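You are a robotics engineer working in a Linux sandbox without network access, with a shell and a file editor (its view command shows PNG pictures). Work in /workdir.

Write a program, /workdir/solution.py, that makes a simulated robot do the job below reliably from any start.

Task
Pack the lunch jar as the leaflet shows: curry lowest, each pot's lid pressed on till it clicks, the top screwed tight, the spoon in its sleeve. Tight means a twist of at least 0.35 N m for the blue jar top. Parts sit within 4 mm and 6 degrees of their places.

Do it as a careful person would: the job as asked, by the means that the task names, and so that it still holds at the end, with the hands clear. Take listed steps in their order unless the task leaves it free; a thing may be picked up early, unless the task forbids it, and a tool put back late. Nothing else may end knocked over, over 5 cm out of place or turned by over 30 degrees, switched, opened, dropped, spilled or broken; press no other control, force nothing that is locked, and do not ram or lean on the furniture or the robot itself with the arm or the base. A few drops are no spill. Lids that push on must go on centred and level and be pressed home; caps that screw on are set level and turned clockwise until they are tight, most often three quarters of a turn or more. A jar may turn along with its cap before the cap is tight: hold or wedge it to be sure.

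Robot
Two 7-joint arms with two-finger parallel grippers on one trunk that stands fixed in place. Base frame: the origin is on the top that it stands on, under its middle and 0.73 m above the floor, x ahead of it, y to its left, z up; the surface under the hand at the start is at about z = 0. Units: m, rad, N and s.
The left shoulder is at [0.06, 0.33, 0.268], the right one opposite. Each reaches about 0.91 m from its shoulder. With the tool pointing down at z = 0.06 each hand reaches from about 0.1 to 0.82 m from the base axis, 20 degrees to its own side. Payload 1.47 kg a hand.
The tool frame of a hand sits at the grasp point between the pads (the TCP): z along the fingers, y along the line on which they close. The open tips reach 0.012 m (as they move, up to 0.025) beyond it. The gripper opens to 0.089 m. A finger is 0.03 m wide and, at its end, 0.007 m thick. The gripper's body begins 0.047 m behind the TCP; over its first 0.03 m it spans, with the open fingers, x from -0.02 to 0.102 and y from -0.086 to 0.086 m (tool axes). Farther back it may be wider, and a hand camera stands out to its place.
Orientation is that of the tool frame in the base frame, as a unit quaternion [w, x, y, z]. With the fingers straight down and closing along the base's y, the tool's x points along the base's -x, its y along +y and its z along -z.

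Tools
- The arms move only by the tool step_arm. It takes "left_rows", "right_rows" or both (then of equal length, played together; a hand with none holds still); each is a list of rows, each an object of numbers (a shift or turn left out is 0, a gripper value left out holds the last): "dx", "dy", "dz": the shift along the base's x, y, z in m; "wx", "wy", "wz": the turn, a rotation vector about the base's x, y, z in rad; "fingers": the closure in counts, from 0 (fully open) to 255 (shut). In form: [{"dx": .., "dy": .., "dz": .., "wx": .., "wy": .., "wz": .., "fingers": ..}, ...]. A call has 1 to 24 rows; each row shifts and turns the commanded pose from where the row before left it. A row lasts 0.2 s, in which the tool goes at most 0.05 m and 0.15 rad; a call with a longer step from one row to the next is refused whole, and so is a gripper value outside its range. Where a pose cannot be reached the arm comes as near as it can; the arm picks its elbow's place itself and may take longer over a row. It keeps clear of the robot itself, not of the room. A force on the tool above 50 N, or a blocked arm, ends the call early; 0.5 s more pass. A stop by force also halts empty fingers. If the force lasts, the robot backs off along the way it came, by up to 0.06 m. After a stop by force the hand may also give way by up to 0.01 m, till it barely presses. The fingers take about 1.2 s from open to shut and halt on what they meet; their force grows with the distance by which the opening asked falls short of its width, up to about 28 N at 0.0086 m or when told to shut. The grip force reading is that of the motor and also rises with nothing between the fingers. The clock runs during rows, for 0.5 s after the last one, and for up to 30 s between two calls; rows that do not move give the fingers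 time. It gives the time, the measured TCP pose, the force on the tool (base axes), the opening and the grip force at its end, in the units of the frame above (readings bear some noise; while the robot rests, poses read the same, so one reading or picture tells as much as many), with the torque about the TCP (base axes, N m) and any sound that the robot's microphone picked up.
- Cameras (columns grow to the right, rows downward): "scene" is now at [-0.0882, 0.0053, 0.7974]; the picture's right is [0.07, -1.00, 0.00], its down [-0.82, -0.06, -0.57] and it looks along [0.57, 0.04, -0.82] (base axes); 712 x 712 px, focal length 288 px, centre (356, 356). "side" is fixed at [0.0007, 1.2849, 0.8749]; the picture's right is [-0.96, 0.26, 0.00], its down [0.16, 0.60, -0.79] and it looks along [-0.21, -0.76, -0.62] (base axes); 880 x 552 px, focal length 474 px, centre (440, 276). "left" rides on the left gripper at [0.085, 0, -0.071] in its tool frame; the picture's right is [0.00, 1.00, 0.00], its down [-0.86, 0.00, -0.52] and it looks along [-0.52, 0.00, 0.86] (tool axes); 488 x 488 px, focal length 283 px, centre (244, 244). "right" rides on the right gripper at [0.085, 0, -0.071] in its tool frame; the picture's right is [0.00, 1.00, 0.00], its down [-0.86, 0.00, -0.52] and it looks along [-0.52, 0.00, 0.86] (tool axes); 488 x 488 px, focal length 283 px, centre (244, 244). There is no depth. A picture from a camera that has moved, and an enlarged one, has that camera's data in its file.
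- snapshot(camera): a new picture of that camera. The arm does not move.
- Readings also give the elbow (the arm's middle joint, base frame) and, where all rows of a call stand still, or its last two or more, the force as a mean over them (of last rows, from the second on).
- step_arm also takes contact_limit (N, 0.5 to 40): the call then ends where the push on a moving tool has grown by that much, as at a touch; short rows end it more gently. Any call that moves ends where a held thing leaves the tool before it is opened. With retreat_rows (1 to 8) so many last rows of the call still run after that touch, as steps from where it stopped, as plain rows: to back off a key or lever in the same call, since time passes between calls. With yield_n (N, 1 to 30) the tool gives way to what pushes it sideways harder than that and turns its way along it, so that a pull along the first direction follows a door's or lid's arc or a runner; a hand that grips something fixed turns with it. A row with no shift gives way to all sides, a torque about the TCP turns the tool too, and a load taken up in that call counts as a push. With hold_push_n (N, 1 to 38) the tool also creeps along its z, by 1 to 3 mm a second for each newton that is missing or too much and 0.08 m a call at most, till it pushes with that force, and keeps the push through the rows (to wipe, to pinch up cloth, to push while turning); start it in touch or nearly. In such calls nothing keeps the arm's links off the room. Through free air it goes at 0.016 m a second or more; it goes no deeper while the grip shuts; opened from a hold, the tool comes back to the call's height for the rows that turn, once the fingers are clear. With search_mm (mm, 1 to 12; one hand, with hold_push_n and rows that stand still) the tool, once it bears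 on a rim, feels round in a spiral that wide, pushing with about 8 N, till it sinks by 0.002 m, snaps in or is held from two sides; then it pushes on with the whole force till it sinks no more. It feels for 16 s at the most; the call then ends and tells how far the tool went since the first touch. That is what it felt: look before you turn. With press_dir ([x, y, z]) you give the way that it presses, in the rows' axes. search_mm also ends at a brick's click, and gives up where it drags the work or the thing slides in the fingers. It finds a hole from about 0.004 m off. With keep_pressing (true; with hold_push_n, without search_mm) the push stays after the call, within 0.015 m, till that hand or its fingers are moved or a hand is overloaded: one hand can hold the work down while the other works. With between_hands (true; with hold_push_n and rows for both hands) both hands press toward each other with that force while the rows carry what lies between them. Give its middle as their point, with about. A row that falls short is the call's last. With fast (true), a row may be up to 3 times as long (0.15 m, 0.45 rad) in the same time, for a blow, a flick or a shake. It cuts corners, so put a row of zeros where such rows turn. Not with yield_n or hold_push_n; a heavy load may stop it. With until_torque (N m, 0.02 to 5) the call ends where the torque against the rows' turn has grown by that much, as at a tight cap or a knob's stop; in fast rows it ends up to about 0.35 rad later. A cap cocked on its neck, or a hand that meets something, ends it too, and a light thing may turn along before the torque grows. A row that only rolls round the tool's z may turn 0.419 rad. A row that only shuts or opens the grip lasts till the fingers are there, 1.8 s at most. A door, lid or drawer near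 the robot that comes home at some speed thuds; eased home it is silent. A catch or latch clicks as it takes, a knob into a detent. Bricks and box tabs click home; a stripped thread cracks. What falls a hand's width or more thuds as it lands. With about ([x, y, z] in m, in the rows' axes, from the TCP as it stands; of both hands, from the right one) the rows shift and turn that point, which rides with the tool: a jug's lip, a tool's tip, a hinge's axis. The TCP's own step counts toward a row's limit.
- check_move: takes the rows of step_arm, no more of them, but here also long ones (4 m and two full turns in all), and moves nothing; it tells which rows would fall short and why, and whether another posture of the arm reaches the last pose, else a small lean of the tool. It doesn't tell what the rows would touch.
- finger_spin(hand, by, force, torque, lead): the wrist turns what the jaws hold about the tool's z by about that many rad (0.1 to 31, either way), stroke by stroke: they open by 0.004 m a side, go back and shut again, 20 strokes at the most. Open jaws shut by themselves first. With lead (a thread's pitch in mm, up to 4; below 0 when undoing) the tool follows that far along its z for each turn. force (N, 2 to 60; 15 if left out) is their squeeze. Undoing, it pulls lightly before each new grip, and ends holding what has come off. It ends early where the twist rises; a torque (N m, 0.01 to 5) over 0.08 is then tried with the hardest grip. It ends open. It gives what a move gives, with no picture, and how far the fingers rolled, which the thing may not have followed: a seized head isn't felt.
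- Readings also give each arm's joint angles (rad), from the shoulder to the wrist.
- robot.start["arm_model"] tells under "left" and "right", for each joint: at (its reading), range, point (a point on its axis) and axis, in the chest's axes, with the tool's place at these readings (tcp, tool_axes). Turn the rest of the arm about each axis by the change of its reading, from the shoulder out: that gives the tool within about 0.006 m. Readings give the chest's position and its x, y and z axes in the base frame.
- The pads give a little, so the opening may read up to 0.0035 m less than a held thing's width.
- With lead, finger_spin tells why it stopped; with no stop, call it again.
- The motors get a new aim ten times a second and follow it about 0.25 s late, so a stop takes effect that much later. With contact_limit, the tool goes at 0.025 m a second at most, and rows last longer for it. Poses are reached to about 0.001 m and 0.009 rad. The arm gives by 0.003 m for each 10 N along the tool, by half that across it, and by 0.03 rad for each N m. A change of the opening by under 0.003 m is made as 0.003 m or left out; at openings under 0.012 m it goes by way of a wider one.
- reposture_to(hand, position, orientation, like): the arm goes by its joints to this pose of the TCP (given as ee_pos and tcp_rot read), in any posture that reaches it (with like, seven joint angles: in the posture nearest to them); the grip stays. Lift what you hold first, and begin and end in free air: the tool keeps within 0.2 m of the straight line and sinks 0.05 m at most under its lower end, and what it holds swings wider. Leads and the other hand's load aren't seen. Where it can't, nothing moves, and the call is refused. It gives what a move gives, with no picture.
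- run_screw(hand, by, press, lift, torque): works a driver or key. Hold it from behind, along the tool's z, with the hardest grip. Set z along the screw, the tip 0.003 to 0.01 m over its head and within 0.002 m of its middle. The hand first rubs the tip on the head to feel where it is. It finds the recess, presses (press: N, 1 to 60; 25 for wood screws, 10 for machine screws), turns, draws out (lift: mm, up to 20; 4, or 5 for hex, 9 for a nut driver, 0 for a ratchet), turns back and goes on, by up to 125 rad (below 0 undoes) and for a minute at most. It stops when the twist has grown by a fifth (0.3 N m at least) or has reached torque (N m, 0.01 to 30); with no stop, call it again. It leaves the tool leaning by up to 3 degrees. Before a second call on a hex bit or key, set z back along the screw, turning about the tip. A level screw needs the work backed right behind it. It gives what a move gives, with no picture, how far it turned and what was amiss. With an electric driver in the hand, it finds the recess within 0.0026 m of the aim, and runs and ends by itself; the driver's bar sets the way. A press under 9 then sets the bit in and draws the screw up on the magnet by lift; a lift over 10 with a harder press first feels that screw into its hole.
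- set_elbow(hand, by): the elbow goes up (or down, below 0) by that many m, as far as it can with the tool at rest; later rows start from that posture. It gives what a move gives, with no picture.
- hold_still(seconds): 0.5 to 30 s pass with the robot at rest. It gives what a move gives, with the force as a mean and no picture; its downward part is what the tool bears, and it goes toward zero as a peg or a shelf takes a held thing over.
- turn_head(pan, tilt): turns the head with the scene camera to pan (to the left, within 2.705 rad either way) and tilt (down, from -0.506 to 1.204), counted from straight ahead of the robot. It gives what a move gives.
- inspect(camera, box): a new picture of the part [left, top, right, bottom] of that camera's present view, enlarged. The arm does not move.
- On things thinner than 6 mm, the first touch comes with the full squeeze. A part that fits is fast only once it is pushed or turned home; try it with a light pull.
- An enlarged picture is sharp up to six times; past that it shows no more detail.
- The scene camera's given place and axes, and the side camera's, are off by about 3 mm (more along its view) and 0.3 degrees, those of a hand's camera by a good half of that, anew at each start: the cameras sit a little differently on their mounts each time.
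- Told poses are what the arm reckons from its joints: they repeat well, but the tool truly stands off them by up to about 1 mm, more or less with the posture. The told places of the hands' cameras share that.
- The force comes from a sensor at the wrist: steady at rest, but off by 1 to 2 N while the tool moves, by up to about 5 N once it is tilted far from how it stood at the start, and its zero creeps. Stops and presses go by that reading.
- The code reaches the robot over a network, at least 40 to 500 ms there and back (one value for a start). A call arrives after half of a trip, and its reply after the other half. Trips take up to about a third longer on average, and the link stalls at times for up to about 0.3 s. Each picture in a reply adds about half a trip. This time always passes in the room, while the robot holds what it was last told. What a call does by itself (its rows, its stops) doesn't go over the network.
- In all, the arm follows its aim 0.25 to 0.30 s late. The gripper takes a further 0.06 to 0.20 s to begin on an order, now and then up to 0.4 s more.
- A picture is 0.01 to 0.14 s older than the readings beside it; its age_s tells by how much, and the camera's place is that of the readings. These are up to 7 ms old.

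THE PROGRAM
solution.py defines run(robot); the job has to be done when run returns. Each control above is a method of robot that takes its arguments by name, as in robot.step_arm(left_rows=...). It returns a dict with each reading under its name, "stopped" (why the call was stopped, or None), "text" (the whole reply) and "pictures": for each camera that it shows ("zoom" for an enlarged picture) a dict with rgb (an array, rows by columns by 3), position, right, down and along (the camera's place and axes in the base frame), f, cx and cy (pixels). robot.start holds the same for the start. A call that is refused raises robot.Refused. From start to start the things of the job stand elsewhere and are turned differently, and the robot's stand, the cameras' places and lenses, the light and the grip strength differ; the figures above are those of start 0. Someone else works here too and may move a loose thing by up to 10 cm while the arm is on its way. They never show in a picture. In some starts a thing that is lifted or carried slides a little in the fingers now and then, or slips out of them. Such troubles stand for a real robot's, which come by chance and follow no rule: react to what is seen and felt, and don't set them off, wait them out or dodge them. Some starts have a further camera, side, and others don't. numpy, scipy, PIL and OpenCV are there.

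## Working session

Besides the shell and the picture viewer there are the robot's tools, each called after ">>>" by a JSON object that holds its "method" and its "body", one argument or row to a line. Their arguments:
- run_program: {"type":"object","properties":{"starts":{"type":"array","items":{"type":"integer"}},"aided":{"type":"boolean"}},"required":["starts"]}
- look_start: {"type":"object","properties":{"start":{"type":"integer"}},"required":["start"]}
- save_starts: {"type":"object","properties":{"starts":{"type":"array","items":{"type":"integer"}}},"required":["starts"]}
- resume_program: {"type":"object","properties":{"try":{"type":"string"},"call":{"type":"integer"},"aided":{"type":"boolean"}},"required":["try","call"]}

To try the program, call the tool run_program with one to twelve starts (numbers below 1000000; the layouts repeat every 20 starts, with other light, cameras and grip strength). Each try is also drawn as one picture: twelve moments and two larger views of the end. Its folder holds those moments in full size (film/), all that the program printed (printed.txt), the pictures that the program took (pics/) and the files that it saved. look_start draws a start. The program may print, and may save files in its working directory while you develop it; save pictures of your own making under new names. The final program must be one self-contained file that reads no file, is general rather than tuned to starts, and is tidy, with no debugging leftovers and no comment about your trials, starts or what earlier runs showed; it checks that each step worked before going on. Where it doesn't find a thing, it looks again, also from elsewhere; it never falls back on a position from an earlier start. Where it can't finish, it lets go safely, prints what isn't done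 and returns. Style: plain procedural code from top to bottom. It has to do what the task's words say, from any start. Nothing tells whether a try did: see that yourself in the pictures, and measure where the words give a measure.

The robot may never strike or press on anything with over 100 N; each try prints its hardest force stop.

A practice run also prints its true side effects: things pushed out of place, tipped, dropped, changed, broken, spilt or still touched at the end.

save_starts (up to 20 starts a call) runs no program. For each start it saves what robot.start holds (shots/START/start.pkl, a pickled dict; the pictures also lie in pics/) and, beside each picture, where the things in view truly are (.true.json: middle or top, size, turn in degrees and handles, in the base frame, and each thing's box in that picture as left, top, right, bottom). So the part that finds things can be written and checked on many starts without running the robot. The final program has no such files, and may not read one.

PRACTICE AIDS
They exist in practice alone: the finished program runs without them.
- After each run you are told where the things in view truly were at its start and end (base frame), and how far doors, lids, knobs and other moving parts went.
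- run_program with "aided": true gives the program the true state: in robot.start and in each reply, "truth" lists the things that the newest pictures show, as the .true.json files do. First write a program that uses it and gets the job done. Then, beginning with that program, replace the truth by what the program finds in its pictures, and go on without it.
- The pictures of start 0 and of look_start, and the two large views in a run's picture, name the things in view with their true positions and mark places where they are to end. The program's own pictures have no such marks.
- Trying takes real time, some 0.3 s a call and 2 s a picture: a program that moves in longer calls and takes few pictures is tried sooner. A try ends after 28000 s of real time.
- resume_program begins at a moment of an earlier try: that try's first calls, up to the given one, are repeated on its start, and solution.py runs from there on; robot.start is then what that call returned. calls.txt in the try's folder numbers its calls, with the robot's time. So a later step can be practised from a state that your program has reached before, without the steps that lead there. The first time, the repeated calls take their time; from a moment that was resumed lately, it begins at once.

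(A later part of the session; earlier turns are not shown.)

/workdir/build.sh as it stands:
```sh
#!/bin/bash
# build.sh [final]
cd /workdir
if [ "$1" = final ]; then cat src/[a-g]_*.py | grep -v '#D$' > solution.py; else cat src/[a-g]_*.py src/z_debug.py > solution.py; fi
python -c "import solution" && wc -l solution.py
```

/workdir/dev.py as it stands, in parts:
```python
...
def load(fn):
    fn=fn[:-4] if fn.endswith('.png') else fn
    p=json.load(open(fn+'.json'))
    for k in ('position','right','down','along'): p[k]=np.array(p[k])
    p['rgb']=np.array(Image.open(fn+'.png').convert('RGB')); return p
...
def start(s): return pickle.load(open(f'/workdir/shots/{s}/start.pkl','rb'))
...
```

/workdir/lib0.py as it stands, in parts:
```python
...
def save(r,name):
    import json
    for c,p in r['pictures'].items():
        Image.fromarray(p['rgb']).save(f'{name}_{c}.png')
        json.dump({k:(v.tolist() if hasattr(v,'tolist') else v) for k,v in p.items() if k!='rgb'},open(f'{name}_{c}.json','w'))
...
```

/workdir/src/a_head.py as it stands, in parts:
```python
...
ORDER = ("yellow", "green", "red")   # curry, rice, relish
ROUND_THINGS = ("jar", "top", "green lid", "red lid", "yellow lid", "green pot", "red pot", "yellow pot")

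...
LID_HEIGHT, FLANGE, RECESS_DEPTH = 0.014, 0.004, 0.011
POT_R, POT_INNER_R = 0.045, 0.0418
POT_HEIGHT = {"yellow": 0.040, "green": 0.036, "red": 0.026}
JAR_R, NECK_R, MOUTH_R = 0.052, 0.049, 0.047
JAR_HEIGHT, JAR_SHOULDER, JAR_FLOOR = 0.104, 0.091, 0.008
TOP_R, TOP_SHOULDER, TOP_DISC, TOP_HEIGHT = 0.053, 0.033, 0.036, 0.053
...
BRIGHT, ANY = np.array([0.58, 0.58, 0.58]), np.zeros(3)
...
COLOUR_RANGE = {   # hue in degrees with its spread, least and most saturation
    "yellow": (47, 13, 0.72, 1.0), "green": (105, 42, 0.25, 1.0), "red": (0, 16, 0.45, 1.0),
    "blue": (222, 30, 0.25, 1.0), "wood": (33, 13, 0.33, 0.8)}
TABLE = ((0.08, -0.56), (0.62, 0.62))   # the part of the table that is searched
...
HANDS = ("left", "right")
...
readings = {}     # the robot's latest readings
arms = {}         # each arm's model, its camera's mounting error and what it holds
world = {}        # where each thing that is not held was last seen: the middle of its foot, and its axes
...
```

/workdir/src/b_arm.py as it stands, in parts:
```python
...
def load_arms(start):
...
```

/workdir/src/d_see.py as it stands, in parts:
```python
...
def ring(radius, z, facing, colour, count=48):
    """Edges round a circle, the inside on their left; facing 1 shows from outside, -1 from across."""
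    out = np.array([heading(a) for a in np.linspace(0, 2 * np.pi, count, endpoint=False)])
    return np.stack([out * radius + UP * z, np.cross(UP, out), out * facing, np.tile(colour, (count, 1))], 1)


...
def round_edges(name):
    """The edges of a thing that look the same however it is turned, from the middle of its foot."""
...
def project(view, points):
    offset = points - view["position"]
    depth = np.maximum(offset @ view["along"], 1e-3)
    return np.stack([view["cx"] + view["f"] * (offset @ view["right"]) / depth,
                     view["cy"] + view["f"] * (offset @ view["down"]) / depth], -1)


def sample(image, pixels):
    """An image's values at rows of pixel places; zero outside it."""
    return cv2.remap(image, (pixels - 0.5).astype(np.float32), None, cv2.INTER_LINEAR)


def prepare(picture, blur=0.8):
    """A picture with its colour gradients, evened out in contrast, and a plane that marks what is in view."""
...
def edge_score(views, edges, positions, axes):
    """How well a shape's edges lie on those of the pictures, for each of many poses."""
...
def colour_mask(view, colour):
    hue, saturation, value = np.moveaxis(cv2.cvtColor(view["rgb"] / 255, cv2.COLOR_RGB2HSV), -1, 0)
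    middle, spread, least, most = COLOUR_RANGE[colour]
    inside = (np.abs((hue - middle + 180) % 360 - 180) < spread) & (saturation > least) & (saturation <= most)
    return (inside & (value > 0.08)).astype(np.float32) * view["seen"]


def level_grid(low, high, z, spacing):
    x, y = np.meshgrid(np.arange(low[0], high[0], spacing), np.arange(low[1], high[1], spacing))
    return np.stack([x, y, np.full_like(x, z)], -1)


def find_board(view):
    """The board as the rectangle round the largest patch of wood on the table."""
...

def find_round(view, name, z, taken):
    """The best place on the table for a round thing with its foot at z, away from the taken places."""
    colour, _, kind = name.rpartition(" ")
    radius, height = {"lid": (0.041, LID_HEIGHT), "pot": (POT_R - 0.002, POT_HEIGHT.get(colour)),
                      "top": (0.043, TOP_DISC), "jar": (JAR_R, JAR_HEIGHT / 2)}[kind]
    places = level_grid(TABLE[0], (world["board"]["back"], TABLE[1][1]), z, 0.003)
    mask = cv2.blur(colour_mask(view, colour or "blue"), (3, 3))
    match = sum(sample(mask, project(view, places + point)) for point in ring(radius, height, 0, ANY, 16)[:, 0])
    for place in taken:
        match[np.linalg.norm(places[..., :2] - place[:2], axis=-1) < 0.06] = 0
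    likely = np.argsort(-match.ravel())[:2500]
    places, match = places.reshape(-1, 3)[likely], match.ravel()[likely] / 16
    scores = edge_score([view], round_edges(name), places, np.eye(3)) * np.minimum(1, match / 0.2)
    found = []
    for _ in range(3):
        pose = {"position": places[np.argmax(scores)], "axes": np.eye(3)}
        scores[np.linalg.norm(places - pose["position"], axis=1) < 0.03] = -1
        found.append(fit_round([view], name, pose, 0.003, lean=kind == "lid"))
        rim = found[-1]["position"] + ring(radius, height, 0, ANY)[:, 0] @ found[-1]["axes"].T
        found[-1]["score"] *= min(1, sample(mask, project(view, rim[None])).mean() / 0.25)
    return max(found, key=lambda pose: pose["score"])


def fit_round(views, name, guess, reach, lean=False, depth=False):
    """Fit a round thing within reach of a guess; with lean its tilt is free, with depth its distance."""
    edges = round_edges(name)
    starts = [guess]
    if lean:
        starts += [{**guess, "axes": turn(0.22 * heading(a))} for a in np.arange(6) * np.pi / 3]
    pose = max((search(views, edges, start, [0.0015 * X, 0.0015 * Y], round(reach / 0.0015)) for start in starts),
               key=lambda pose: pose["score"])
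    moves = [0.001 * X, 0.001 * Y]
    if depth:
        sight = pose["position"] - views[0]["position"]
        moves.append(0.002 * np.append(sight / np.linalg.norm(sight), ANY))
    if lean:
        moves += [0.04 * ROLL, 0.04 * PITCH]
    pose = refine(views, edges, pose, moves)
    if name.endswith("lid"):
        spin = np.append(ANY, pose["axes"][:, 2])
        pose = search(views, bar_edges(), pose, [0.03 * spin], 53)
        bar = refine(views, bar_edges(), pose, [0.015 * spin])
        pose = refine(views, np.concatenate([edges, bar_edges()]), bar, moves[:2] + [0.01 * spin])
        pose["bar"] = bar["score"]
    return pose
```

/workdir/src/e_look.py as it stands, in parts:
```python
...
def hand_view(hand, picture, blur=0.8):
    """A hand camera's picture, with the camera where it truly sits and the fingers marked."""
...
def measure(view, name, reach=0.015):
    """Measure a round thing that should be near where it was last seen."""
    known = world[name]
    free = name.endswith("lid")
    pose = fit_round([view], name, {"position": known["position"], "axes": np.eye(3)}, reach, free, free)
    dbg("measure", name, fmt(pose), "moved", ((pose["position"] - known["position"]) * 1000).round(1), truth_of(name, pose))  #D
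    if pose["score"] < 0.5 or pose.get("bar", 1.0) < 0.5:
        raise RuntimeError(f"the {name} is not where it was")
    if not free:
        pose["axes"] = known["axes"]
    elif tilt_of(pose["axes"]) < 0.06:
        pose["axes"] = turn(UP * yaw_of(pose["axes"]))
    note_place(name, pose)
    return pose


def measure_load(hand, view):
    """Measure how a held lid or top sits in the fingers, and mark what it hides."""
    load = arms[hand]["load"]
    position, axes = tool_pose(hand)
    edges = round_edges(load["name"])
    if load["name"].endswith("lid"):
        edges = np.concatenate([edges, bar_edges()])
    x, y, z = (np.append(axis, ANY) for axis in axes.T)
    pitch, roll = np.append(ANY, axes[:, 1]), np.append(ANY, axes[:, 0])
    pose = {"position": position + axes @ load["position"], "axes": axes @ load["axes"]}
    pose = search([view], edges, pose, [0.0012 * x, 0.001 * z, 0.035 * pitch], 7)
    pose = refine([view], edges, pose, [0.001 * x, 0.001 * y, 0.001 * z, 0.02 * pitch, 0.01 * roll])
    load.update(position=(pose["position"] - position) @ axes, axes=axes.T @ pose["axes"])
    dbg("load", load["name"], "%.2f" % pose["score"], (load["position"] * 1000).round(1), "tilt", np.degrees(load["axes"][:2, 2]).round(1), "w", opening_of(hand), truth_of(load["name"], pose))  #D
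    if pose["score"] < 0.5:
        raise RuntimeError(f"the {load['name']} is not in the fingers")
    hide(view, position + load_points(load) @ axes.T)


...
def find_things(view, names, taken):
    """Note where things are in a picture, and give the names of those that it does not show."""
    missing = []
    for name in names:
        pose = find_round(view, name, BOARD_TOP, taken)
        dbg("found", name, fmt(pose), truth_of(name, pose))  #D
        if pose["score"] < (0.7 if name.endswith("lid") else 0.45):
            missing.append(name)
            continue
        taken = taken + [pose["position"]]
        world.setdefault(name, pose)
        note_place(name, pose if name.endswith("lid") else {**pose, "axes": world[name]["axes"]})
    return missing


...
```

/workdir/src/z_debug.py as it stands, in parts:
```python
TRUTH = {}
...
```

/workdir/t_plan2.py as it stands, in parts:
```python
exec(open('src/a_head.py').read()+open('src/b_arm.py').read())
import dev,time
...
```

```bash
cd /workdir && cat vt.py t3.py data.py mont.py && ls runs | tail -30 && ls runs/017_start9 runs/017_start9/pics && cat runs/017_start*/log.txt
```

```text
import numpy as np, time, sys, cv2
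from PIL import Image
from data import alldata
src=''.join(open('/workdir/src/'+f).read() for f in ('a_head.py','b_arm.py','c_move.py','d_see.py'))
exec(src)
np.set_printoptions(precision=4,suppress=True,linewidth=170)
NAME={'yellow pot lid':'yellow lid','green pot lid':'green lid','red pot lid':'red lid','yellow curry pot':'yellow pot','green rice pot':'green pot','red relish pot':'red pot','lunch jar':'jar','blue jar top':'top','lunch spoon':'spoon','beech board':'board'}
def tpose(t):
    ya=np.radians(t['yaw']); p=np.array([*t['centre'][:2],0.012])
    if t['name']=='lunch jar': p=p-0.007*heading(ya)
    return {'position':p,'axes':turn(UP*ya)}
def draw(view,items,zoom=3,pad=25,size=None):
    P=[]
    for edges,pose in items:
        pts=edges[:,0]@pose['axes'].T+pose['position']; sh=((view['position']-pts)*(edges[:,2]@pose['axes'].T)).sum(-1)>=0
        P.append(project(view,pts[sh]))
    P=np.concatenate(P); c=(P.min(0)+P.max(0))/2; h=(P.max(0)-P.min(0)).max()/2+pad
    size=size or int(2*h*zoom); z=size/(2*h)
    M=np.array([[z,0,-(c[0]-h)*z+0.5*z-0.5],[0,z,-(c[1]-h)*z+0.5*z-0.5]])
    im=cv2.warpAffine(view['rgb'].clip(0,255).astype('u1'),M,(size,size),flags=cv2.INTER_CUBIC)
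    for p in P:
        q=((p-c+h)*z-0.5)*16; cv2.circle(im,(int(q[0]),int(q[1])),22,(255,0,255),-1,cv2.LINE_AA,4)
    return im
def sheet(fn,ims,cols=4):
    sz=ims[0].shape[0]; sw=ims[0].shape[1]; rows=(len(ims)+cols-1)//cols; W=Image.new('RGB',(cols*sw,rows*sz))
    for k,i in enumerate(ims): W.paste(Image.fromarray(i),((k%cols)*sw,(k//cols)*sz))
    W.save(fn)
E6=np.eye(6)
from vt import *
import collections
A=alldata(); res=collections.defaultdict(list); INV={v:k for k,v in NAME.items()}
for s,D in A.items():
    d=D[1]; T=D[-1]['truth']; t0=time.time(); v=prepare(d['pic'],1.0)
    b=find_board(v); tb=T['beech board']
    res['board'].append(np.r_[(b['position'][:2]-tb['centre'][:2])*1000,np.degrees(yaw_of(b['axes']))-90-tb['yaw'],b['score']])
    world['board']={**b,'back':b['position'][0]+0.16}; taken=[]
    for n in ('jar','top','yellow lid','green lid','red lid','yellow pot','green pot','red pot'):
        p=find_round(v,n,0.012,taken); taken.append(p['position']); t=T[INV[n]]; tp=tpose(t)
        e=(p['position']-tp['position'])[:2]*1000; ye=np.degrees(wrap(2*(yaw_of(p['axes'])-yaw_of(tp['axes'])))/2) if 'lid' in n else 0
        res[n].append(np.r_[e,ye,p['score'],p.get('bar',0),np.degrees(tilt_of(p['axes']))-t['tilt']])
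        if np.abs(e).max()>8 or abs(ye)>5: print(s,n,res[n][-1].round(2))
print(time.time()-t0)
for n in res: print(n,'min',np.min(res[n],0).round(2),'med',np.median(res[n],0).round(2),'max',np.max(res[n],0).round(2))
import pickle,glob,numpy as np
def alldata():
    out={}
    for f in sorted(glob.glob('/workdir/runs/01[456]_*/data.pkl')):
        s=int(f.split('start')[1].split('/')[0]); out[s]=pickle.load(open(f,'rb'))
    return out
import sys
from PIL import Image
out=sys.argv[1]; cols=int(sys.argv[2]); sz=int(sys.argv[3]); fs=sys.argv[4:]
rows=(len(fs)+cols-1)//cols
W=Image.new('RGB',(cols*sz,rows*sz))
for k,f in enumerate(fs):
    i=Image.open(f).convert('RGB'); s=sz/max(i.size); i=i.resize((int(i.size[0]*s),int(i.size[1]*s)),Image.LANCZOS)
    W.paste(i,((k%cols)*sz,(k//cols)*sz))
W.save(out)
010_start0
011_start0
013_start10
013_start9
014_start10
014_start9
015_start100
015_start101
015_start102
015_start103
015_start104
015_start105
015_start106
015_start107
015_start108
015_start111
015_start112
015_start113
016_start114
016_start115
016_start116
016_start117
016_start118
016_start119
016_start129
016_start130
017_start0
017_start102
017_start112
017_start9
runs/017_start9:
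calls.txt
film
film.png
log.txt
pics
pics.pkl
printed.txt
solution.py

runs/017_start9/pics:
000_left.json
000_left.png
000_right.json
000_right.png
000_scene.json
000_scene.png
000_side.json
000_side.png
005_scene.json
005_scene.png
006_zoom.json
006_zoom.png
009_left.json
009_left.png
014_right.json
014_right.png
015_scene.json
015_scene.png
5 7s found jar [ 0.3314 -0.14    0.012 ] yaw 0.0 tilt 0.0 score 0.34 | err [  66.4 -140.     0. ] true yaw -90 tilt 0
5 7s found top [ 0.3765 -0.1551  0.012 ] yaw 0.0 tilt 0.0 score 1.09 | err [-2.5  0.9 -0.5] true yaw 175 tilt 0
5 7s found green lid [0.3692 0.2695 0.012 ] yaw 38.8 tilt 0.4 score 0.98 bar 1.28 | err [-1.8  1.5 -0. ] true yaw 39 tilt 0
5 7s found red lid [ 0.2321 -0.2679  0.012 ] yaw 89.5 tilt 1.7 score 0.98 bar 1.37 | err [-2.8  0.3 -0. ] true yaw -90 tilt 0
5 7s found yellow lid [0.2325 0.2519 0.012 ] yaw -89.6 tilt 1.0 score 1.04 bar 1.34 | err [-2.6  1.8 -0. ] true yaw -90 tilt 0
5 7s found green pot [0.352  0.1353 0.012 ] yaw 0.0 tilt 0.0 score 0.68 | err [-3.   1.3  0. ] true yaw 89 tilt 0
5 7s found red pot [ 0.2317 -0.1433  0.012 ] yaw 0.0 tilt 0.0 score 0.80 | err [-3.3  1.7  0. ] true yaw -90 tilt 0
5 7s found yellow pot [0.2324 0.1267 0.012 ] yaw 0.0 tilt 0.0 score 0.76 | err [-2.6  1.7  0. ] true yaw -90 tilt 0
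8 13s found jar [ 0.2644 -0.0016  0.012 ] yaw 0.0 tilt 0.0 score 0.33 | err [-0.6 -1.6  0. ] true yaw -90 tilt 0
12 20s found jar [0.2646 0.0008 0.012 ] yaw 0.0 tilt 0.0 score 0.08 | err [-0.4  0.8  0. ] true yaw -90 tilt 0
5 6s found jar [ 0.39   -0.1109  0.012 ] yaw 0.0 tilt 0.0 score 0.32 | err [  75.  -160.9    0. ] true yaw -90 tilt 0
5 6s found top [ 0.4316 -0.1199  0.012 ] yaw 0.0 tilt 0.0 score 1.01 | err [-7.4  1.1 -0.5] true yaw -171 tilt 0
5 6s found green lid [0.4484 0.2805 0.012 ] yaw 89.9 tilt 0.9 score 0.91 bar 1.10 | err [-8.5 -1.5 -0. ] true yaw 90 tilt 0
5 6s found red lid [ 0.2029 -0.2211  0.012 ] yaw -78.2 tilt 14.5 score 0.98 bar 1.40 | err [-5.9  1.6  2.8] true yaw -79 tilt 14
5 6s found yellow lid [0.2236 0.2833 0.012 ] yaw 9.9 tilt 1.2 score 0.91 bar 1.21 | err [-6.5 -2.7 -0. ] true yaw -170 tilt 0
5 6s found green pot [0.4339 0.0777 0.012 ] yaw 0.0 tilt 0.0 score 0.54 | err [-8.1 -0.3  0. ] true yaw -24 tilt 0
5 6s found red pot [ 0.2785 -0.0944  0.012 ] yaw 0.0 tilt 0.0 score 0.82 | err [-6.5  0.6  0. ] true yaw -90 tilt 0
5 6s found yellow pot [0.2779 0.1737 0.012 ] yaw 0.0 tilt 0.0 score 0.77 | err [-7.1 -1.3  0. ] true yaw -90 tilt 0
8 11s found jar [0.3148 0.0489 0.012 ] yaw 0.0 tilt 0.0 score 0.12 | err [-0.2 -1.1  0. ] true yaw -90 tilt 0
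12 18s found jar [ 0.4434 -0.2008  0.012 ] yaw 0.0 tilt 0.0 score 0.09 | err [ 128.4 -250.8    0. ] true yaw -90 tilt 0
5 6s found jar [ 0.365  -0.0102  0.012 ] yaw 0.0 tilt 0.0 score 0.53 | err [-6.   0.9  0. ] true yaw 179 tilt 0
5 6s found top [ 0.3601 -0.1665  0.012 ] yaw 0.0 tilt 0.0 score 1.09 | err [-6.9  1.5 -0.5] true yaw -90 tilt 0
5 6s found green lid [0.362  0.2924 0.012 ] yaw 66.8 tilt 0.9 score 0.99 bar 1.32 | err [-6.9  0.3 -0. ] true yaw 67 tilt 0
5 6s found red lid [ 0.2481 -0.3136  0.012 ] yaw 74.7 tilt 1.7 score 0.97 bar 1.35 | err [-6.7  1.4 -0. ] true yaw 75 tilt 0
5 6s found yellow lid [0.2043 0.3082 0.012 ] yaw 47.8 tilt 1.9 score 0.69 bar 1.07 | err [-5.9  0.  -0. ] true yaw 48 tilt 0
5 6s found green pot [0.3545 0.1632 0.012 ] yaw 0.0 tilt 0.0 score 0.67 | err [-7.5  0.2  0. ] true yaw -13 tilt 0
5 6s found red pot [ 0.2283 -0.1434  0.012 ] yaw 0.0 tilt 0.0 score 0.79 | err [-6.7  1.6  0. ] true yaw -90 tilt 0
5 6s found yellow pot [0.2287 0.1255 0.012 ] yaw 0.0 tilt 0.0 score 0.74 | err [-6.3  0.5  0. ] true yaw -90 tilt 0
8 14s found yellow lid [0.2114 0.3077 0.012 ] yaw 48.0 tilt 0.3 score 0.07 bar 1.12 | err [ 1.3 -0.3 -0. ] true yaw 48 tilt 0
12 21s found yellow lid [ 0.382  -0.2611  0.012 ] yaw 18.6 tilt 24.8 score 0.00 bar 0.18 | err [ 171.2 -566.3   -0.6] true yaw 48 tilt 0
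5 9s found jar [ 0.3239 -0.0408  0.012 ] yaw 0.0 tilt 0.0 score 0.32 | err [  58.9 -140.8    0. ] true yaw -90 tilt 0
5 9s found top [ 0.3669 -0.0447  0.012 ] yaw 0.0 tilt 0.0 score 1.09 | err [ 1.9  0.3 -0.5] true yaw -90 tilt 0
5 9s found green lid [0.3451 0.4174 0.012 ] yaw -60.6 tilt 1.3 score 0.80 bar 1.10 | err [ 4.2  0.3 -0. ] true yaw -61 tilt 0
5 9s found red lid [ 0.2739 -0.1819  0.012 ] yaw -69.0 tilt 1.7 score 1.00 bar 1.44 | err [ 2.   0.2 -0. ] true yaw -69 tilt 0
5 9s found yellow lid [0.2551 0.2337 0.012 ] yaw -61.8 tilt 17.1 score 0.53 bar 0.17 | err [  52.2 -175.2   -0.3] true yaw -54 tilt 0
5 9s found green pot [0.403  0.2018 0.012 ] yaw 0.0 tilt 0.0 score 0.61 | err [ 3.  -0.2  0. ] true yaw -145 tilt 0
5 9s found red pot [ 0.2368 -0.0443  0.012 ] yaw 0.0 tilt 0.0 score 0.81 | err [1.8 0.7 0. ] true yaw -90 tilt 0
5 9s found yellow pot [0.2379 0.2252 0.012 ] yaw 0.0 tilt 0.0 score 0.78 | err [2.9 0.2 0. ] true yaw -90 tilt 0
8 14s found jar [0.2647 0.0991 0.012 ] yaw 0.0 tilt 0.0 score 0.48 | err [-0.3 -0.9  0. ] true yaw -90 tilt 0
8 14s found yellow lid [0.1538 0.236  0.012 ] yaw 61.0 tilt 20.6 score 0.07 bar 0.17 | err [ -49.3 -170.7   -0.4] true yaw -54 tilt 0
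12 20s found yellow lid [ 0.3717 -0.2124  0.012 ] yaw 38.8 tilt 21.1 score 0.00 bar 0.12 | err [ 172.7 -618.9   -0.5] true yaw -54 tilt 0
```

```bash
cd /workdir && python mont.py pics/m.png 3 560 runs/017_start9/pics/006_zoom.png runs/017_start9/pics/009_left.png runs/017_start9/pics/014_right.png runs/017_start112/pics/006_zoom.png runs/017_start112/pics/009_left.png runs/017_start0/pics/009_left.png; ls runs/017_start112/pics runs/017_start0/pics
```

```text
runs/017_start0/pics:
000_left.json
000_left.png
000_right.json
000_right.png
000_scene.json
000_scene.png
000_side.json
000_side.png
005_scene.json
005_scene.png
006_zoom.json
006_zoom.png
010_left.json
010_left.png
015_right.json
015_right.png
016_scene.json
016_scene.png

runs/017_start112/pics:
000_left.json
000_left.png
000_right.json
000_right.png
000_scene.json
000_scene.png
000_side.json
000_side.png
005_scene.json
005_scene.png
006_zoom.json
006_zoom.png
010_left.json
010_left.png
015_right.json
015_right.png
016_scene.json
016_scene.pngTraceback (most recent call last):
  File "/workdir/mont.py", line 7, in <module>
    i=Image.open(f).convert('RGB'); s=sz/max(i.size); i=i.resize((int(i.size[0]*s),int(i.size[1]*s)),Image.LANCZOS)
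      ~~~~~~~~~~^^^
    fp = builtins.open(filename, "rb")
FileNotFoundError: [Errno 2] No such file or directory: 'runs/017_start112/pics/009_left.png'
```

View /workdir/pics/m.png

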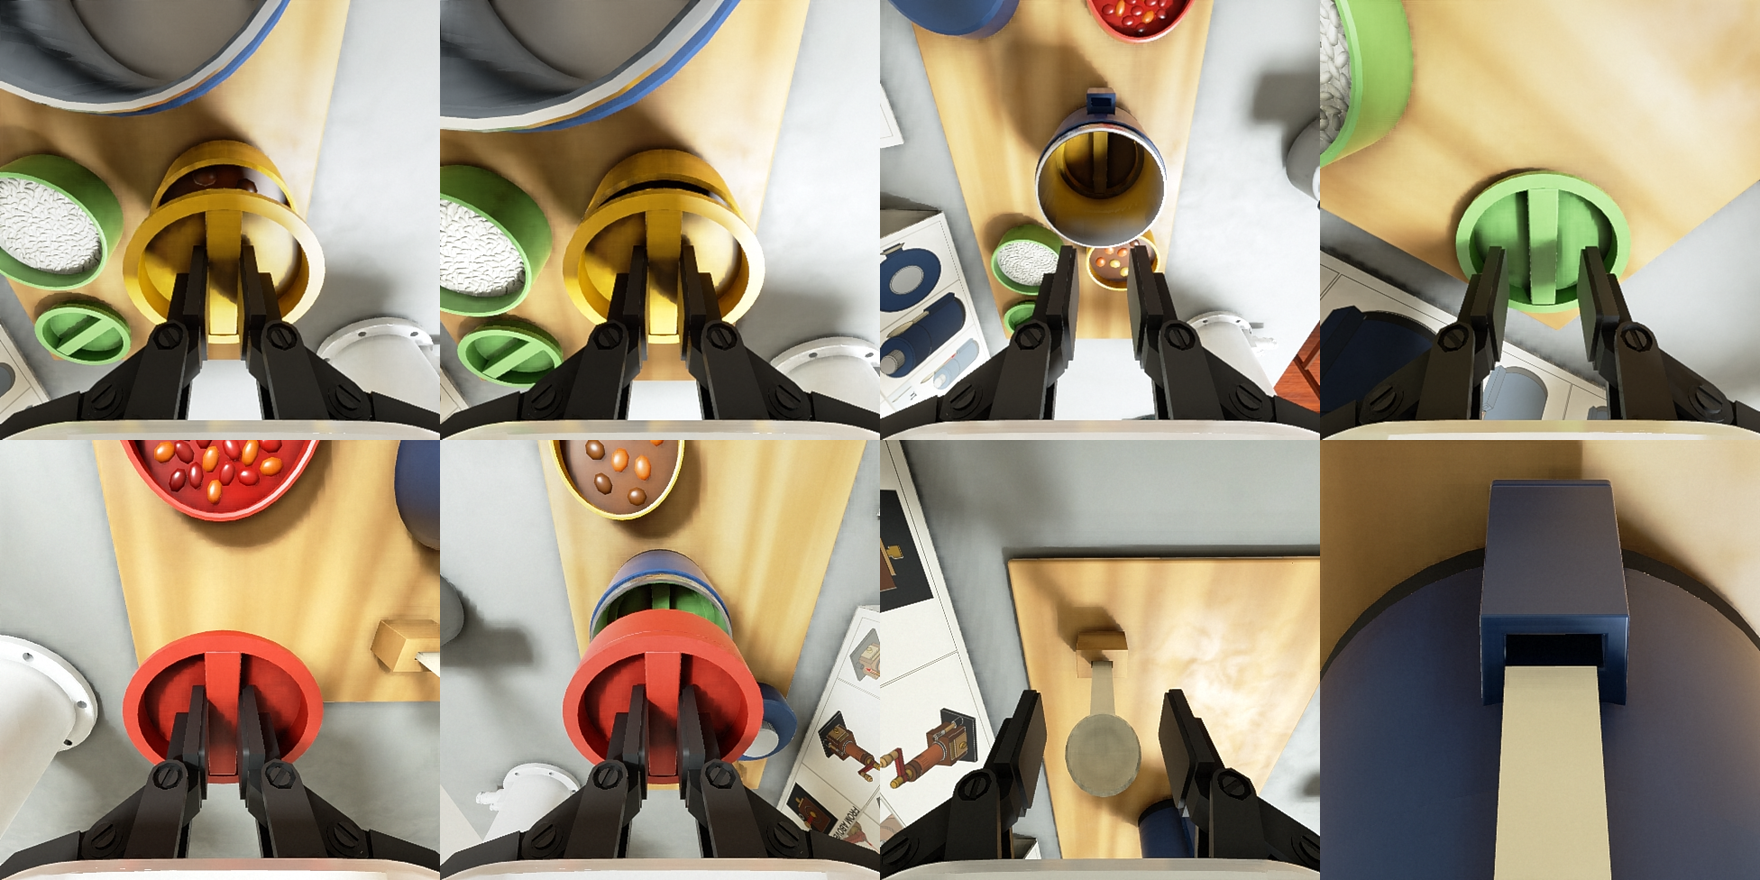

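```bash
cd /workdir && python mont.py pics/m.png 3 560 runs/017_start9/pics/006_zoom.png runs/017_start9/pics/009_left.png runs/017_start9/pics/014_right.png runs/017_start112/pics/006_zoom.png runs/017_start112/pics/010_left.png runs/017_start0/pics/010_left.png
```

```text
(no output)
```

View /workdir/pics/m.png

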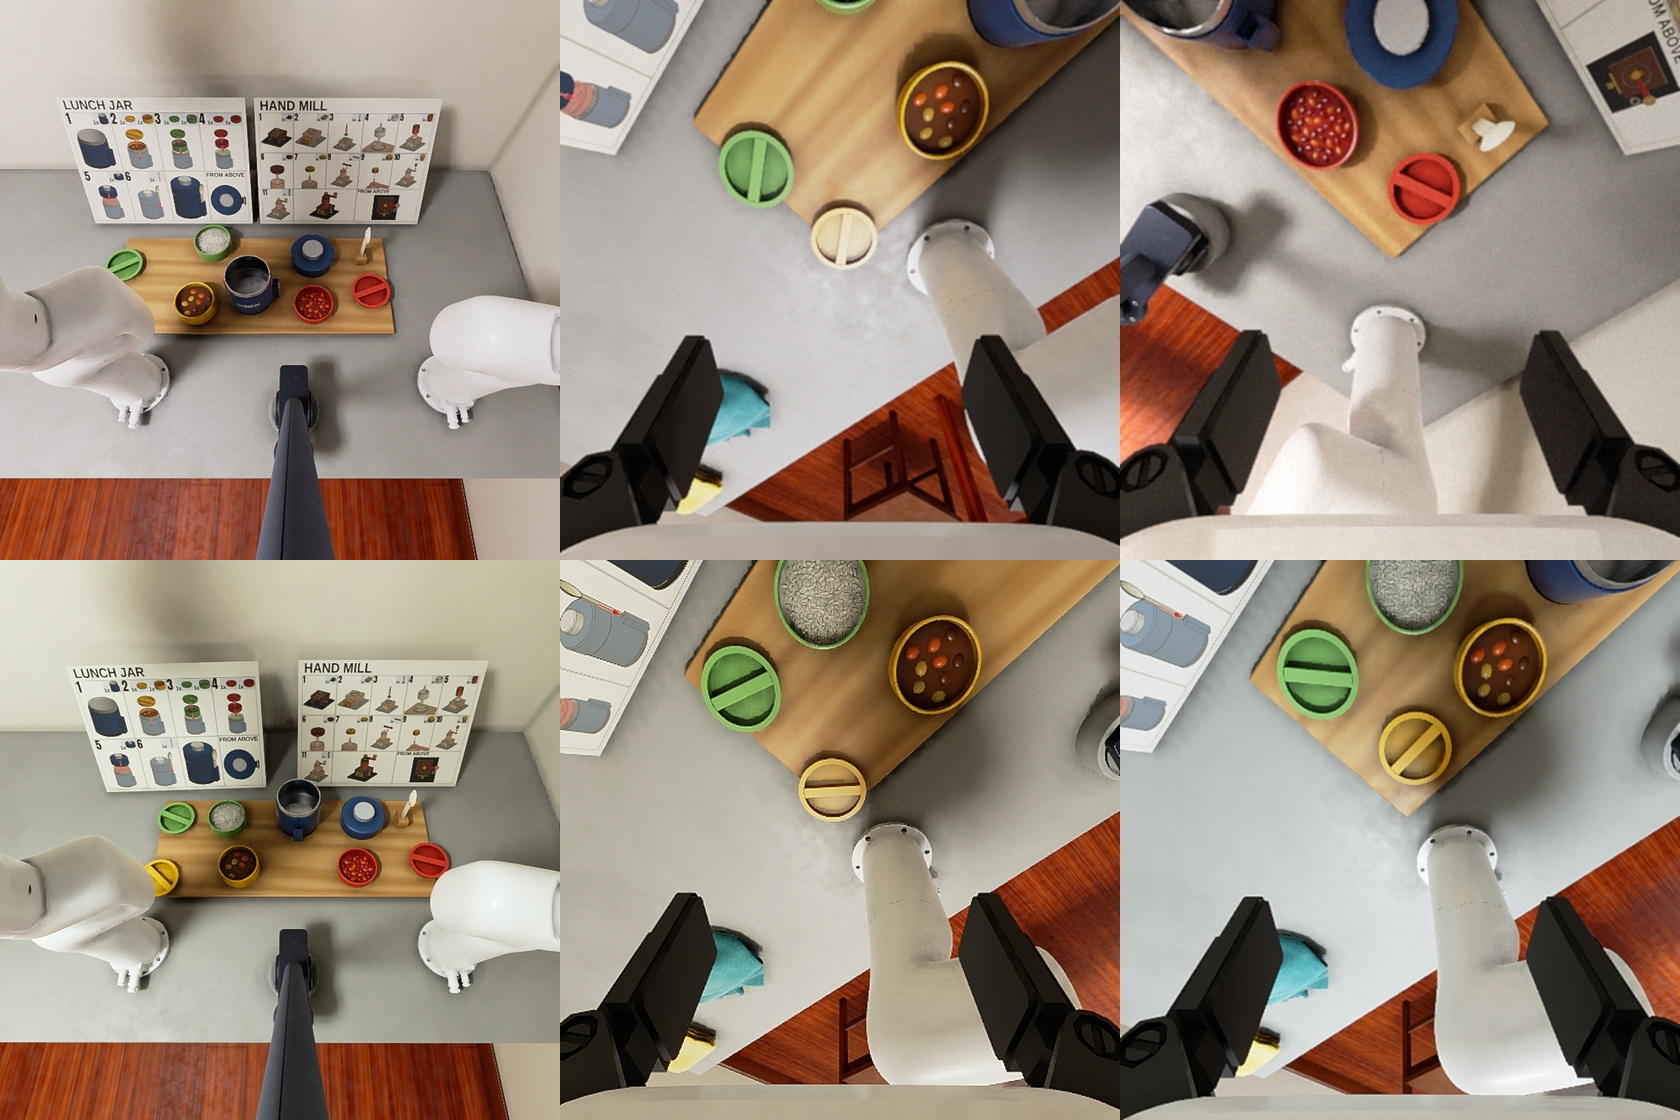

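```bash
cd /workdir && python - <<'E'
import re
p='src/d_see.py'; s=open(p).read()
a=s.index('def find_round'); b=s.index('def fit_round')
s=s[:a]+'''def find_round(view, name, z, taken):
    """The best place on the table for a round thing with its foot at z, away from the taken places."""
    colour, _, kind = name.rpartition(" ")
    radius, height = {"lid": (0.041, LID_HEIGHT), "pot": (POT_R - 0.002, POT_HEIGHT.get(colour)),
                      "top": (0.043, TOP_DISC), "jar": (JAR_R, JAR_HEIGHT / 2)}[kind]
    places = level_grid(TABLE[0], (world["board"]["back"], TABLE[1][1]), z, 0.003)
    mask = cv2.blur(colour_mask(view, colour or "blue"), (3, 3))
    match = sum(sample(mask, project(view, places + point)) for point in ring(radius, height, 0, ANY, 16)[:, 0]) / 16
    for place in taken:
        match[np.linalg.norm(places[..., :2] - place[:2], axis=-1) < 0.06] = 0
    likely = np.argsort(-match.ravel())[:np.clip((match > 0.2).sum(), 2500, 25000)]
    places, match = places.reshape(-1, 3)[likely], match.ravel()[likely]
    scores = edge_score([view], round_edges(name), places, np.eye(3)) * np.minimum(1, match / 0.2)
    found = []
    for _ in range(3):
        pose = {"position": places[np.argmax(scores)], "axes": np.eye(3)}
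        scores[np.linalg.norm(places - pose["position"], axis=1) < 0.03] = -1
        found.append(fit_round([view], name, pose, 0.003, lean=kind == "lid"))
    return max(found, key=lambda pose: pose["score"])


'''+s[b:]
s=s.replace('''        pose["bar"] = bar["score"]
''','''        pose["score"] = min(pose["score"], bar["score"])
''')
open(p,'w').write(s)
p='src/a_head.py'; s=open(p).read()
s=s.replace('"yellow": (47, 13, 0.72, 1.0)','"yellow": (47, 14, 0.12, 1.0)').replace('"green": (105, 42, 0.25, 1.0), "red": (0, 16, 0.45, 1.0)','"green": (105, 42, 0.2, 1.0), "red": (0, 16, 0.3, 1.0)')
s=s.replace('ROUND_THINGS = ("jar", "top",','ROUND_THINGS = ("top", "jar",')
open(p,'w').write(s)
p='src/e_look.py'; s=open(p).read()
s=s.replace('''if pose["score"] < 0.5 or pose.get("bar", 1.0) < 0.5:''','''if pose["score"] < 0.5:''')
s=s.replace('''(0.7 if name.endswith("lid") else 0.45)''','''(0.6 if name.endswith("lid") else 0.45)''')
open(p,'w').write(s)
E
cat > rp.py <<'E'
"""replay helpers"""
import pickle, numpy as np, time, sys, cv2, glob, json
from PIL import Image
src=''.join(open('/workdir/src/'+f).read() for f in ('a_head.py','b_arm.py','c_move.py','d_see.py','e_look.py','f_act.py','z_debug.py'))
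exec(src)
np.set_printoptions(precision=4,suppress=True,linewidth=170)
def dbg(*a): print(*a)
def recs(run):
    out=[]
    with open('/workdir/runs/%s/pics.pkl'%run,'rb') as f:
        while True:
            try: out.append(pickle.load(f))
            except EOFError: return out
def restore(r):
    readings.clear(); readings.update(r['readings']); world.clear(); world.update({k:dict(v) for k,v in r['world'].items()})
    if not arms: load_arms(pickle.load(open('/workdir/shots/0/start.pkl','rb')))
    for h in HANDS:
        arms[h]['lens error']=r['arms'][h]['lens']; arms[h]['load']=dict(r['arms'][h]['load']) if r['arms'][h]['load'] else None
    TRUTH.clear()
    for t in r['readings'].get('truth') or []:
        if 'size' in t: TRUTH[t['name']]=t
    return hand_view(r['camera'],r['pic'],0.8 if r['pic']['f']<330 else 1.0) if r['camera']!='scene' else prepare(r['pic'],1.0)
def draw(view,items,zoom=3,pad=25,size=None,shade=True):
    P=[]
    for edges,pose in items:
        pts=edges[:,0]@pose['axes'].T+pose['position']; sh=((view['position']-pts)*(edges[:,2]@pose['axes'].T)).sum(-1)>=0
        P.append(project(view,pts[sh]))
    P=np.concatenate(P); c=(P.min(0)+P.max(0))/2; h=(P.max(0)-P.min(0)).max()/2+pad
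    size=size or int(2*h*zoom); z=size/(2*h)
    M=np.array([[z,0,-(c[0]-h)*z+0.5*z-0.5],[0,z,-(c[1]-h)*z+0.5*z-0.5]])
    rgb=view['rgb'].copy()
    if shade: rgb[view['seen']<0.5]=rgb[view['seen']<0.5]*0.75+[0,40,40]
    im=cv2.warpAffine(rgb.clip(0,255).astype('u1'),M,(size,size),flags=cv2.INTER_CUBIC)
    for p in P:
        q=((p-c+h)*z-0.5)*16; cv2.circle(im,(int(q[0]),int(q[1])),22,(255,0,255),-1,cv2.LINE_AA,4)
    return im
def sheet(fn,ims,cols=4):
    sz=ims[0].shape[0]; sw=ims[0].shape[1]; rows=(len(ims)+cols-1)//cols; W=Image.new('RGB',(cols*sw,rows*sz))
    for k,i in enumerate(ims): W.paste(Image.fromarray(i),((k%cols)*sw,(k//cols)*sz))
    W.save(fn)
E
cat > t4.py <<'E'
from rp import *
for run in ('017_start9','017_start112','017_start0','017_start102'):
    R=recs(run); print(run,[(r['n'],r['camera'],r['pic']['rgb'].shape[:2],round(r['pic']['f'])) for r in R])
    for r in R[1:3]:
        v=restore(r)
        if 'board' not in world:
            b=find_board(v); world['board']={**b,'back':b['position'][0]+0.16}
        t0=time.time(); print(find_things(v,ROUND_THINGS if r['camera']=='scene' else ['green lid','yellow lid','yellow pot'],[]),time.time()-t0)
E
python t4.py 2>&1 | cut -c1-150; sed -i "s/('jar','top','yellow lid','green lid','red lid','yellow pot','green pot','red pot')/ROUND_THINGS/" t3.py; python t3.py
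```

```text
017_start9 [(4, 'scene', (712, 712), 300), (5, 'scene', (712, 712), 456), (8, 'left', (488, 488), 283), (12, 'right', (488, 488), 283), (13, 'scene', 
found top [ 0.3669 -0.0447  0.012 ] yaw 0.0 tilt 0.0 score 1.09 | err [ 1.9  0.3 -0.5] true yaw -90 tilt 0
found jar [0.269  0.1005 0.012 ] yaw 0.0 tilt 0.0 score 0.74 | err [4.  0.5 0. ] true yaw -90 tilt 0
found green lid [0.3451 0.4174 0.012 ] yaw -60.6 tilt 1.3 score 0.80 | err [ 4.2  0.3 -0. ] true yaw -61 tilt 0
found red lid [ 0.2739 -0.1819  0.012 ] yaw -69.0 tilt 1.7 score 1.00 | err [ 2.   0.2 -0. ] true yaw -69 tilt 0
found yellow lid [0.4215 0.2085 0.012 ] yaw 83.3 tilt 7.1 score 0.20 | err [ 219.7 -199.9   -0.1] true yaw -54 tilt 0
found green pot [0.403  0.2018 0.012 ] yaw 0.0 tilt 0.0 score 0.61 | err [ 3.  -0.2  0. ] true yaw -145 tilt 0
found red pot [ 0.2368 -0.0443  0.012 ] yaw 0.0 tilt 0.0 score 0.81 | err [1.8 0.7 0. ] true yaw -90 tilt 0
found yellow pot [0.2379 0.2252 0.012 ] yaw 0.0 tilt 0.0 score 0.78 | err [2.9 0.2 0. ] true yaw -90 tilt 0
['yellow lid'] 1.1488933563232422
found green lid [0.3398 0.4154 0.012 ] yaw -61.0 tilt 1.7 score 0.99 | err [-1.  -1.6 -0. ] true yaw -61 tilt 0
found yellow lid [0.2005 0.4062 0.012 ] yaw -54.1 tilt 0.6 score 0.61 | err [-0.5 -1.9 -0. ] true yaw -54 tilt 0
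found yellow pot [0.2344 0.2245 0.012 ] yaw 0.0 tilt 0.0 score 0.86 | err [-0.6 -0.5  0. ] true yaw -90 tilt 0
[] 0.6379861831665039
017_start112 [(4, 'scene', (712, 712), 324), (5, 'scene', (712, 712), 457), (8, 'left', (488, 488), 283), (12, 'right', (488, 488), 283), (13, 'scene'
found top [ 0.3601 -0.1665  0.012 ] yaw 0.0 tilt 0.0 score 1.09 | err [-6.9  1.5 -0.5] true yaw -90 tilt 0
found jar [ 0.365  -0.0102  0.012 ] yaw 0.0 tilt 0.0 score 0.66 | err [-6.   0.9  0. ] true yaw 179 tilt 0
found green lid [0.362  0.2924 0.012 ] yaw 66.8 tilt 0.9 score 0.99 | err [-6.9  0.3 -0. ] true yaw 67 tilt 0
found red lid [ 0.2481 -0.3136  0.012 ] yaw 74.7 tilt 1.7 score 0.97 | err [-6.7  1.4 -0. ] true yaw 75 tilt 0
found yellow lid [0.2043 0.3082 0.012 ] yaw 47.8 tilt 1.9 score 0.69 | err [-5.9  0.  -0. ] true yaw 48 tilt 0
found green pot [0.3545 0.1632 0.012 ] yaw 0.0 tilt 0.0 score 0.67 | err [-7.5  0.2  0. ] true yaw -13 tilt 0
found red pot [ 0.2283 -0.1434  0.012 ] yaw 0.0 tilt 0.0 score 0.79 | err [-6.7  1.6  0. ] true yaw -90 tilt 0
found yellow pot [0.2287 0.1255 0.012 ] yaw 0.0 tilt 0.0 score 0.74 | err [-6.3  0.5  0. ] true yaw -90 tilt 0
[] 2.6032485961914062
found green lid [0.3703 0.2921 0.012 ] yaw 67.0 tilt 1.0 score 1.14 | err [ 1.2  0.1 -0. ] true yaw 67 tilt 0
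found yellow lid [0.2114 0.3077 0.012 ] yaw 48.0 tilt 0.3 score 0.95 | err [ 1.3 -0.3 -0. ] true yaw 48 tilt 0
found yellow pot [0.2359 0.1254 0.012 ] yaw 0.0 tilt 0.0 score 0.98 | err [0.9 0.4 0. ] true yaw -90 tilt 0
[] 0.9880070686340332
017_start0 [(4, 'scene', (712, 712), 288), (5, 'scene', (712, 712), 455), (8, 'left', (488, 488), 283), (12, 'right', (488, 488), 283), (13, 'scene', 
found top [ 0.3765 -0.1551  0.012 ] yaw 0.0 tilt 0.0 score 1.09 | err [-2.5  0.9 -0.5] true yaw 175 tilt 0
found jar [0.2638 0.0016 0.012 ] yaw 0.0 tilt 0.0 score 0.73 | err [-1.2  1.6  0. ] true yaw -90 tilt 0
found green lid [0.3692 0.2695 0.012 ] yaw 38.8 tilt 0.4 score 0.98 | err [-1.8  1.5 -0. ] true yaw 39 tilt 0
found red lid [ 0.2321 -0.2679  0.012 ] yaw 89.5 tilt 1.7 score 0.98 | err [-2.8  0.3 -0. ] true yaw -90 tilt 0
found yellow lid [0.2325 0.2519 0.012 ] yaw -89.6 tilt 1.0 score 1.04 | err [-2.6  1.8 -0. ] true yaw -90 tilt 0
found green pot [0.352  0.1353 0.012 ] yaw 0.0 tilt 0.0 score 0.68 | err [-3.   1.3  0. ] true yaw 89 tilt 0
found red pot [ 0.2317 -0.1433  0.012 ] yaw 0.0 tilt 0.0 score 0.80 | err [-3.3  1.7  0. ] true yaw -90 tilt 0
found yellow pot [0.2324 0.1267 0.012 ] yaw 0.0 tilt 0.0 score 0.76 | err [-2.6  1.7  0. ] true yaw -90 tilt 0
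[] 1.798837423324585
found green lid [0.3711 0.2673 0.012 ] yaw 38.8 tilt 4.7 score 1.09 | err [-0.5 -0.7 -0. ] true yaw 39 tilt 0
found yellow lid [0.2339 0.2493 0.012 ] yaw 89.8 tilt 0.9 score 1.11 | err [-1.1 -0.9 -0. ] true yaw -90 tilt 0
found yellow pot [0.2341 0.1241 0.012 ] yaw 0.0 tilt 0.0 score 0.93 | err [-0.9 -0.9  0. ] true yaw -90 tilt 0
[] 0.7578489780426025
017_start102 [(4, 'scene', (712, 712), 319), (5, 'scene', (712, 712), 457), (8, 'left', (488, 488), 283), (12, 'right', (488, 488), 283), (13, 'scene'
found top [ 0.4316 -0.1199  0.012 ] yaw 0.0 tilt 0.0 score 1.01 | err [-7.4  1.1 -0.5] true yaw -171 tilt 0
found jar [0.309  0.0496 0.012 ] yaw 0.0 tilt 0.0 score 0.69 | err [-6.  -0.4  0. ] true yaw -90 tilt 0
found green lid [0.4484 0.2805 0.012 ] yaw 89.9 tilt 0.9 score 0.91 | err [-8.5 -1.5 -0. ] true yaw 90 tilt 0
found red lid [ 0.2029 -0.2211  0.012 ] yaw -78.2 tilt 14.5 score 0.98 | err [-5.9  1.6  2.8] true yaw -79 tilt 14
found yellow lid [0.2236 0.2833 0.012 ] yaw 9.9 tilt 1.2 score 0.91 | err [-6.5 -2.7 -0. ] true yaw -170 tilt 0
found green pot [0.4339 0.0777 0.012 ] yaw 0.0 tilt 0.0 score 0.54 | err [-8.1 -0.3  0. ] true yaw -24 tilt 0
found red pot [ 0.2785 -0.0944  0.012 ] yaw 0.0 tilt 0.0 score 0.82 | err [-6.5  0.6  0. ] true yaw -90 tilt 0
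found yellow pot [0.2779 0.1737 0.012 ] yaw 0.0 tilt 0.0 score 0.77 | err [-7.1 -1.3  0. ] true yaw -90 tilt 0
[] 2.5289320945739746
found green lid [0.4567 0.2801 0.012 ] yaw 89.5 tilt 2.3 score 1.13 | err [-0.3 -1.7 -0. ] true yaw 90 tilt 0
found yellow lid [0.2303 0.2839 0.012 ] yaw 10.0 tilt 1.6 score 0.92 | err [ 0.3 -2.  -0. ] true yaw -170 tilt 0
found yellow pot [0.2849 0.1739 0.012 ] yaw 0.0 tilt 0.0 score 0.94 | err [-0.1 -1.1  0. ] true yaw -90 tilt 0
[] 1.1787750720977783
9 yellow lid [  5.4    0.95 -37.55   0.32   0.     1.26]
102 green lid [-8.25 -1.75 -0.37  0.96  0.    0.8 ]
102 green pot [-8.15 -0.5   0.    0.59  0.    0.  ]
113 top [-8.75  6.9   0.    1.09  0.    0.  ]
113 green lid [-8.85  4.95  0.54  0.99  0.    1.79]
113 green pot [-9.    5.4   0.    0.58  0.    0.  ]
119 top [-8.9   3.25  0.    0.97  0.    0.  ]
119 green pot [-8.35  1.5   0.    0.67  0.    0.  ]
129 yellow lid [ -2.6   -1.75 -39.19   0.44   0.     3.22]
2.1101691722869873
board min [-8.17 -4.6  -0.85  0.46] med [-1.98 -0.94  0.    0.62] max [4.14 6.7  0.62 0.81]
top min [-8.9  -3.35  0.    0.94  0.    0.  ] med [-1.25  0.88  0.    1.09  0.    0.  ] max [5.15 6.9  0.   1.15 0.   0.  ]
jar min [-6.55 -2.95  0.    0.7   0.    0.  ] med [0.58 0.32 0.   0.75 0.   0.  ] max [6.34 5.75 0.   0.82 0.   0.  ]
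green lid min [-8.85 -4.4  -0.96  0.94  0.    0.  ] med [-1.22 -0.32 -0.01  0.99  0.    0.81] max [4.5  4.95 0.97 1.08 0.   1.79]
red lid min [-7.4  -5.1  -1.05  0.95  0.   -1.6 ] med [-1.32  1.33 -0.    1.04  0.    1.11] max [5.65 7.1  1.18 1.12 0.   1.9 ]
yellow lid min [ -7.95  -4.5  -39.19   0.32   0.    -2.73] med [-1.15 -0.37 -0.18  1.04  0.    1.1 ] max [5.4  5.   1.45 1.16 0.   3.22]
green pot min [-9.   -4.    0.    0.56  0.    0.  ] med [-1.22  0.05  0.    0.68  0.    0.  ] max [4.1  5.4  0.   0.81 0.   0.  ]
red pot min [-7.75 -3.6   0.    0.8   0.    0.  ] med [-1.37  0.63  0.    0.87  0.    0.  ] max [4.5 7.  0.  0.9 0.  0. ]
yellow pot min [-7.5  -3.    0.    0.77  0.    0.  ] med [-0.82  0.1   0.    0.83  0.    0.  ] max [4.4  5.35 0.   0.9  0.   0.  ]
```

```bash
cd /workdir && sed -i 's/(0.6 if name.endswith("lid") else 0.45)/0.45/' src/e_look.py && ./build.sh
```

```text
1144 solution.py
```

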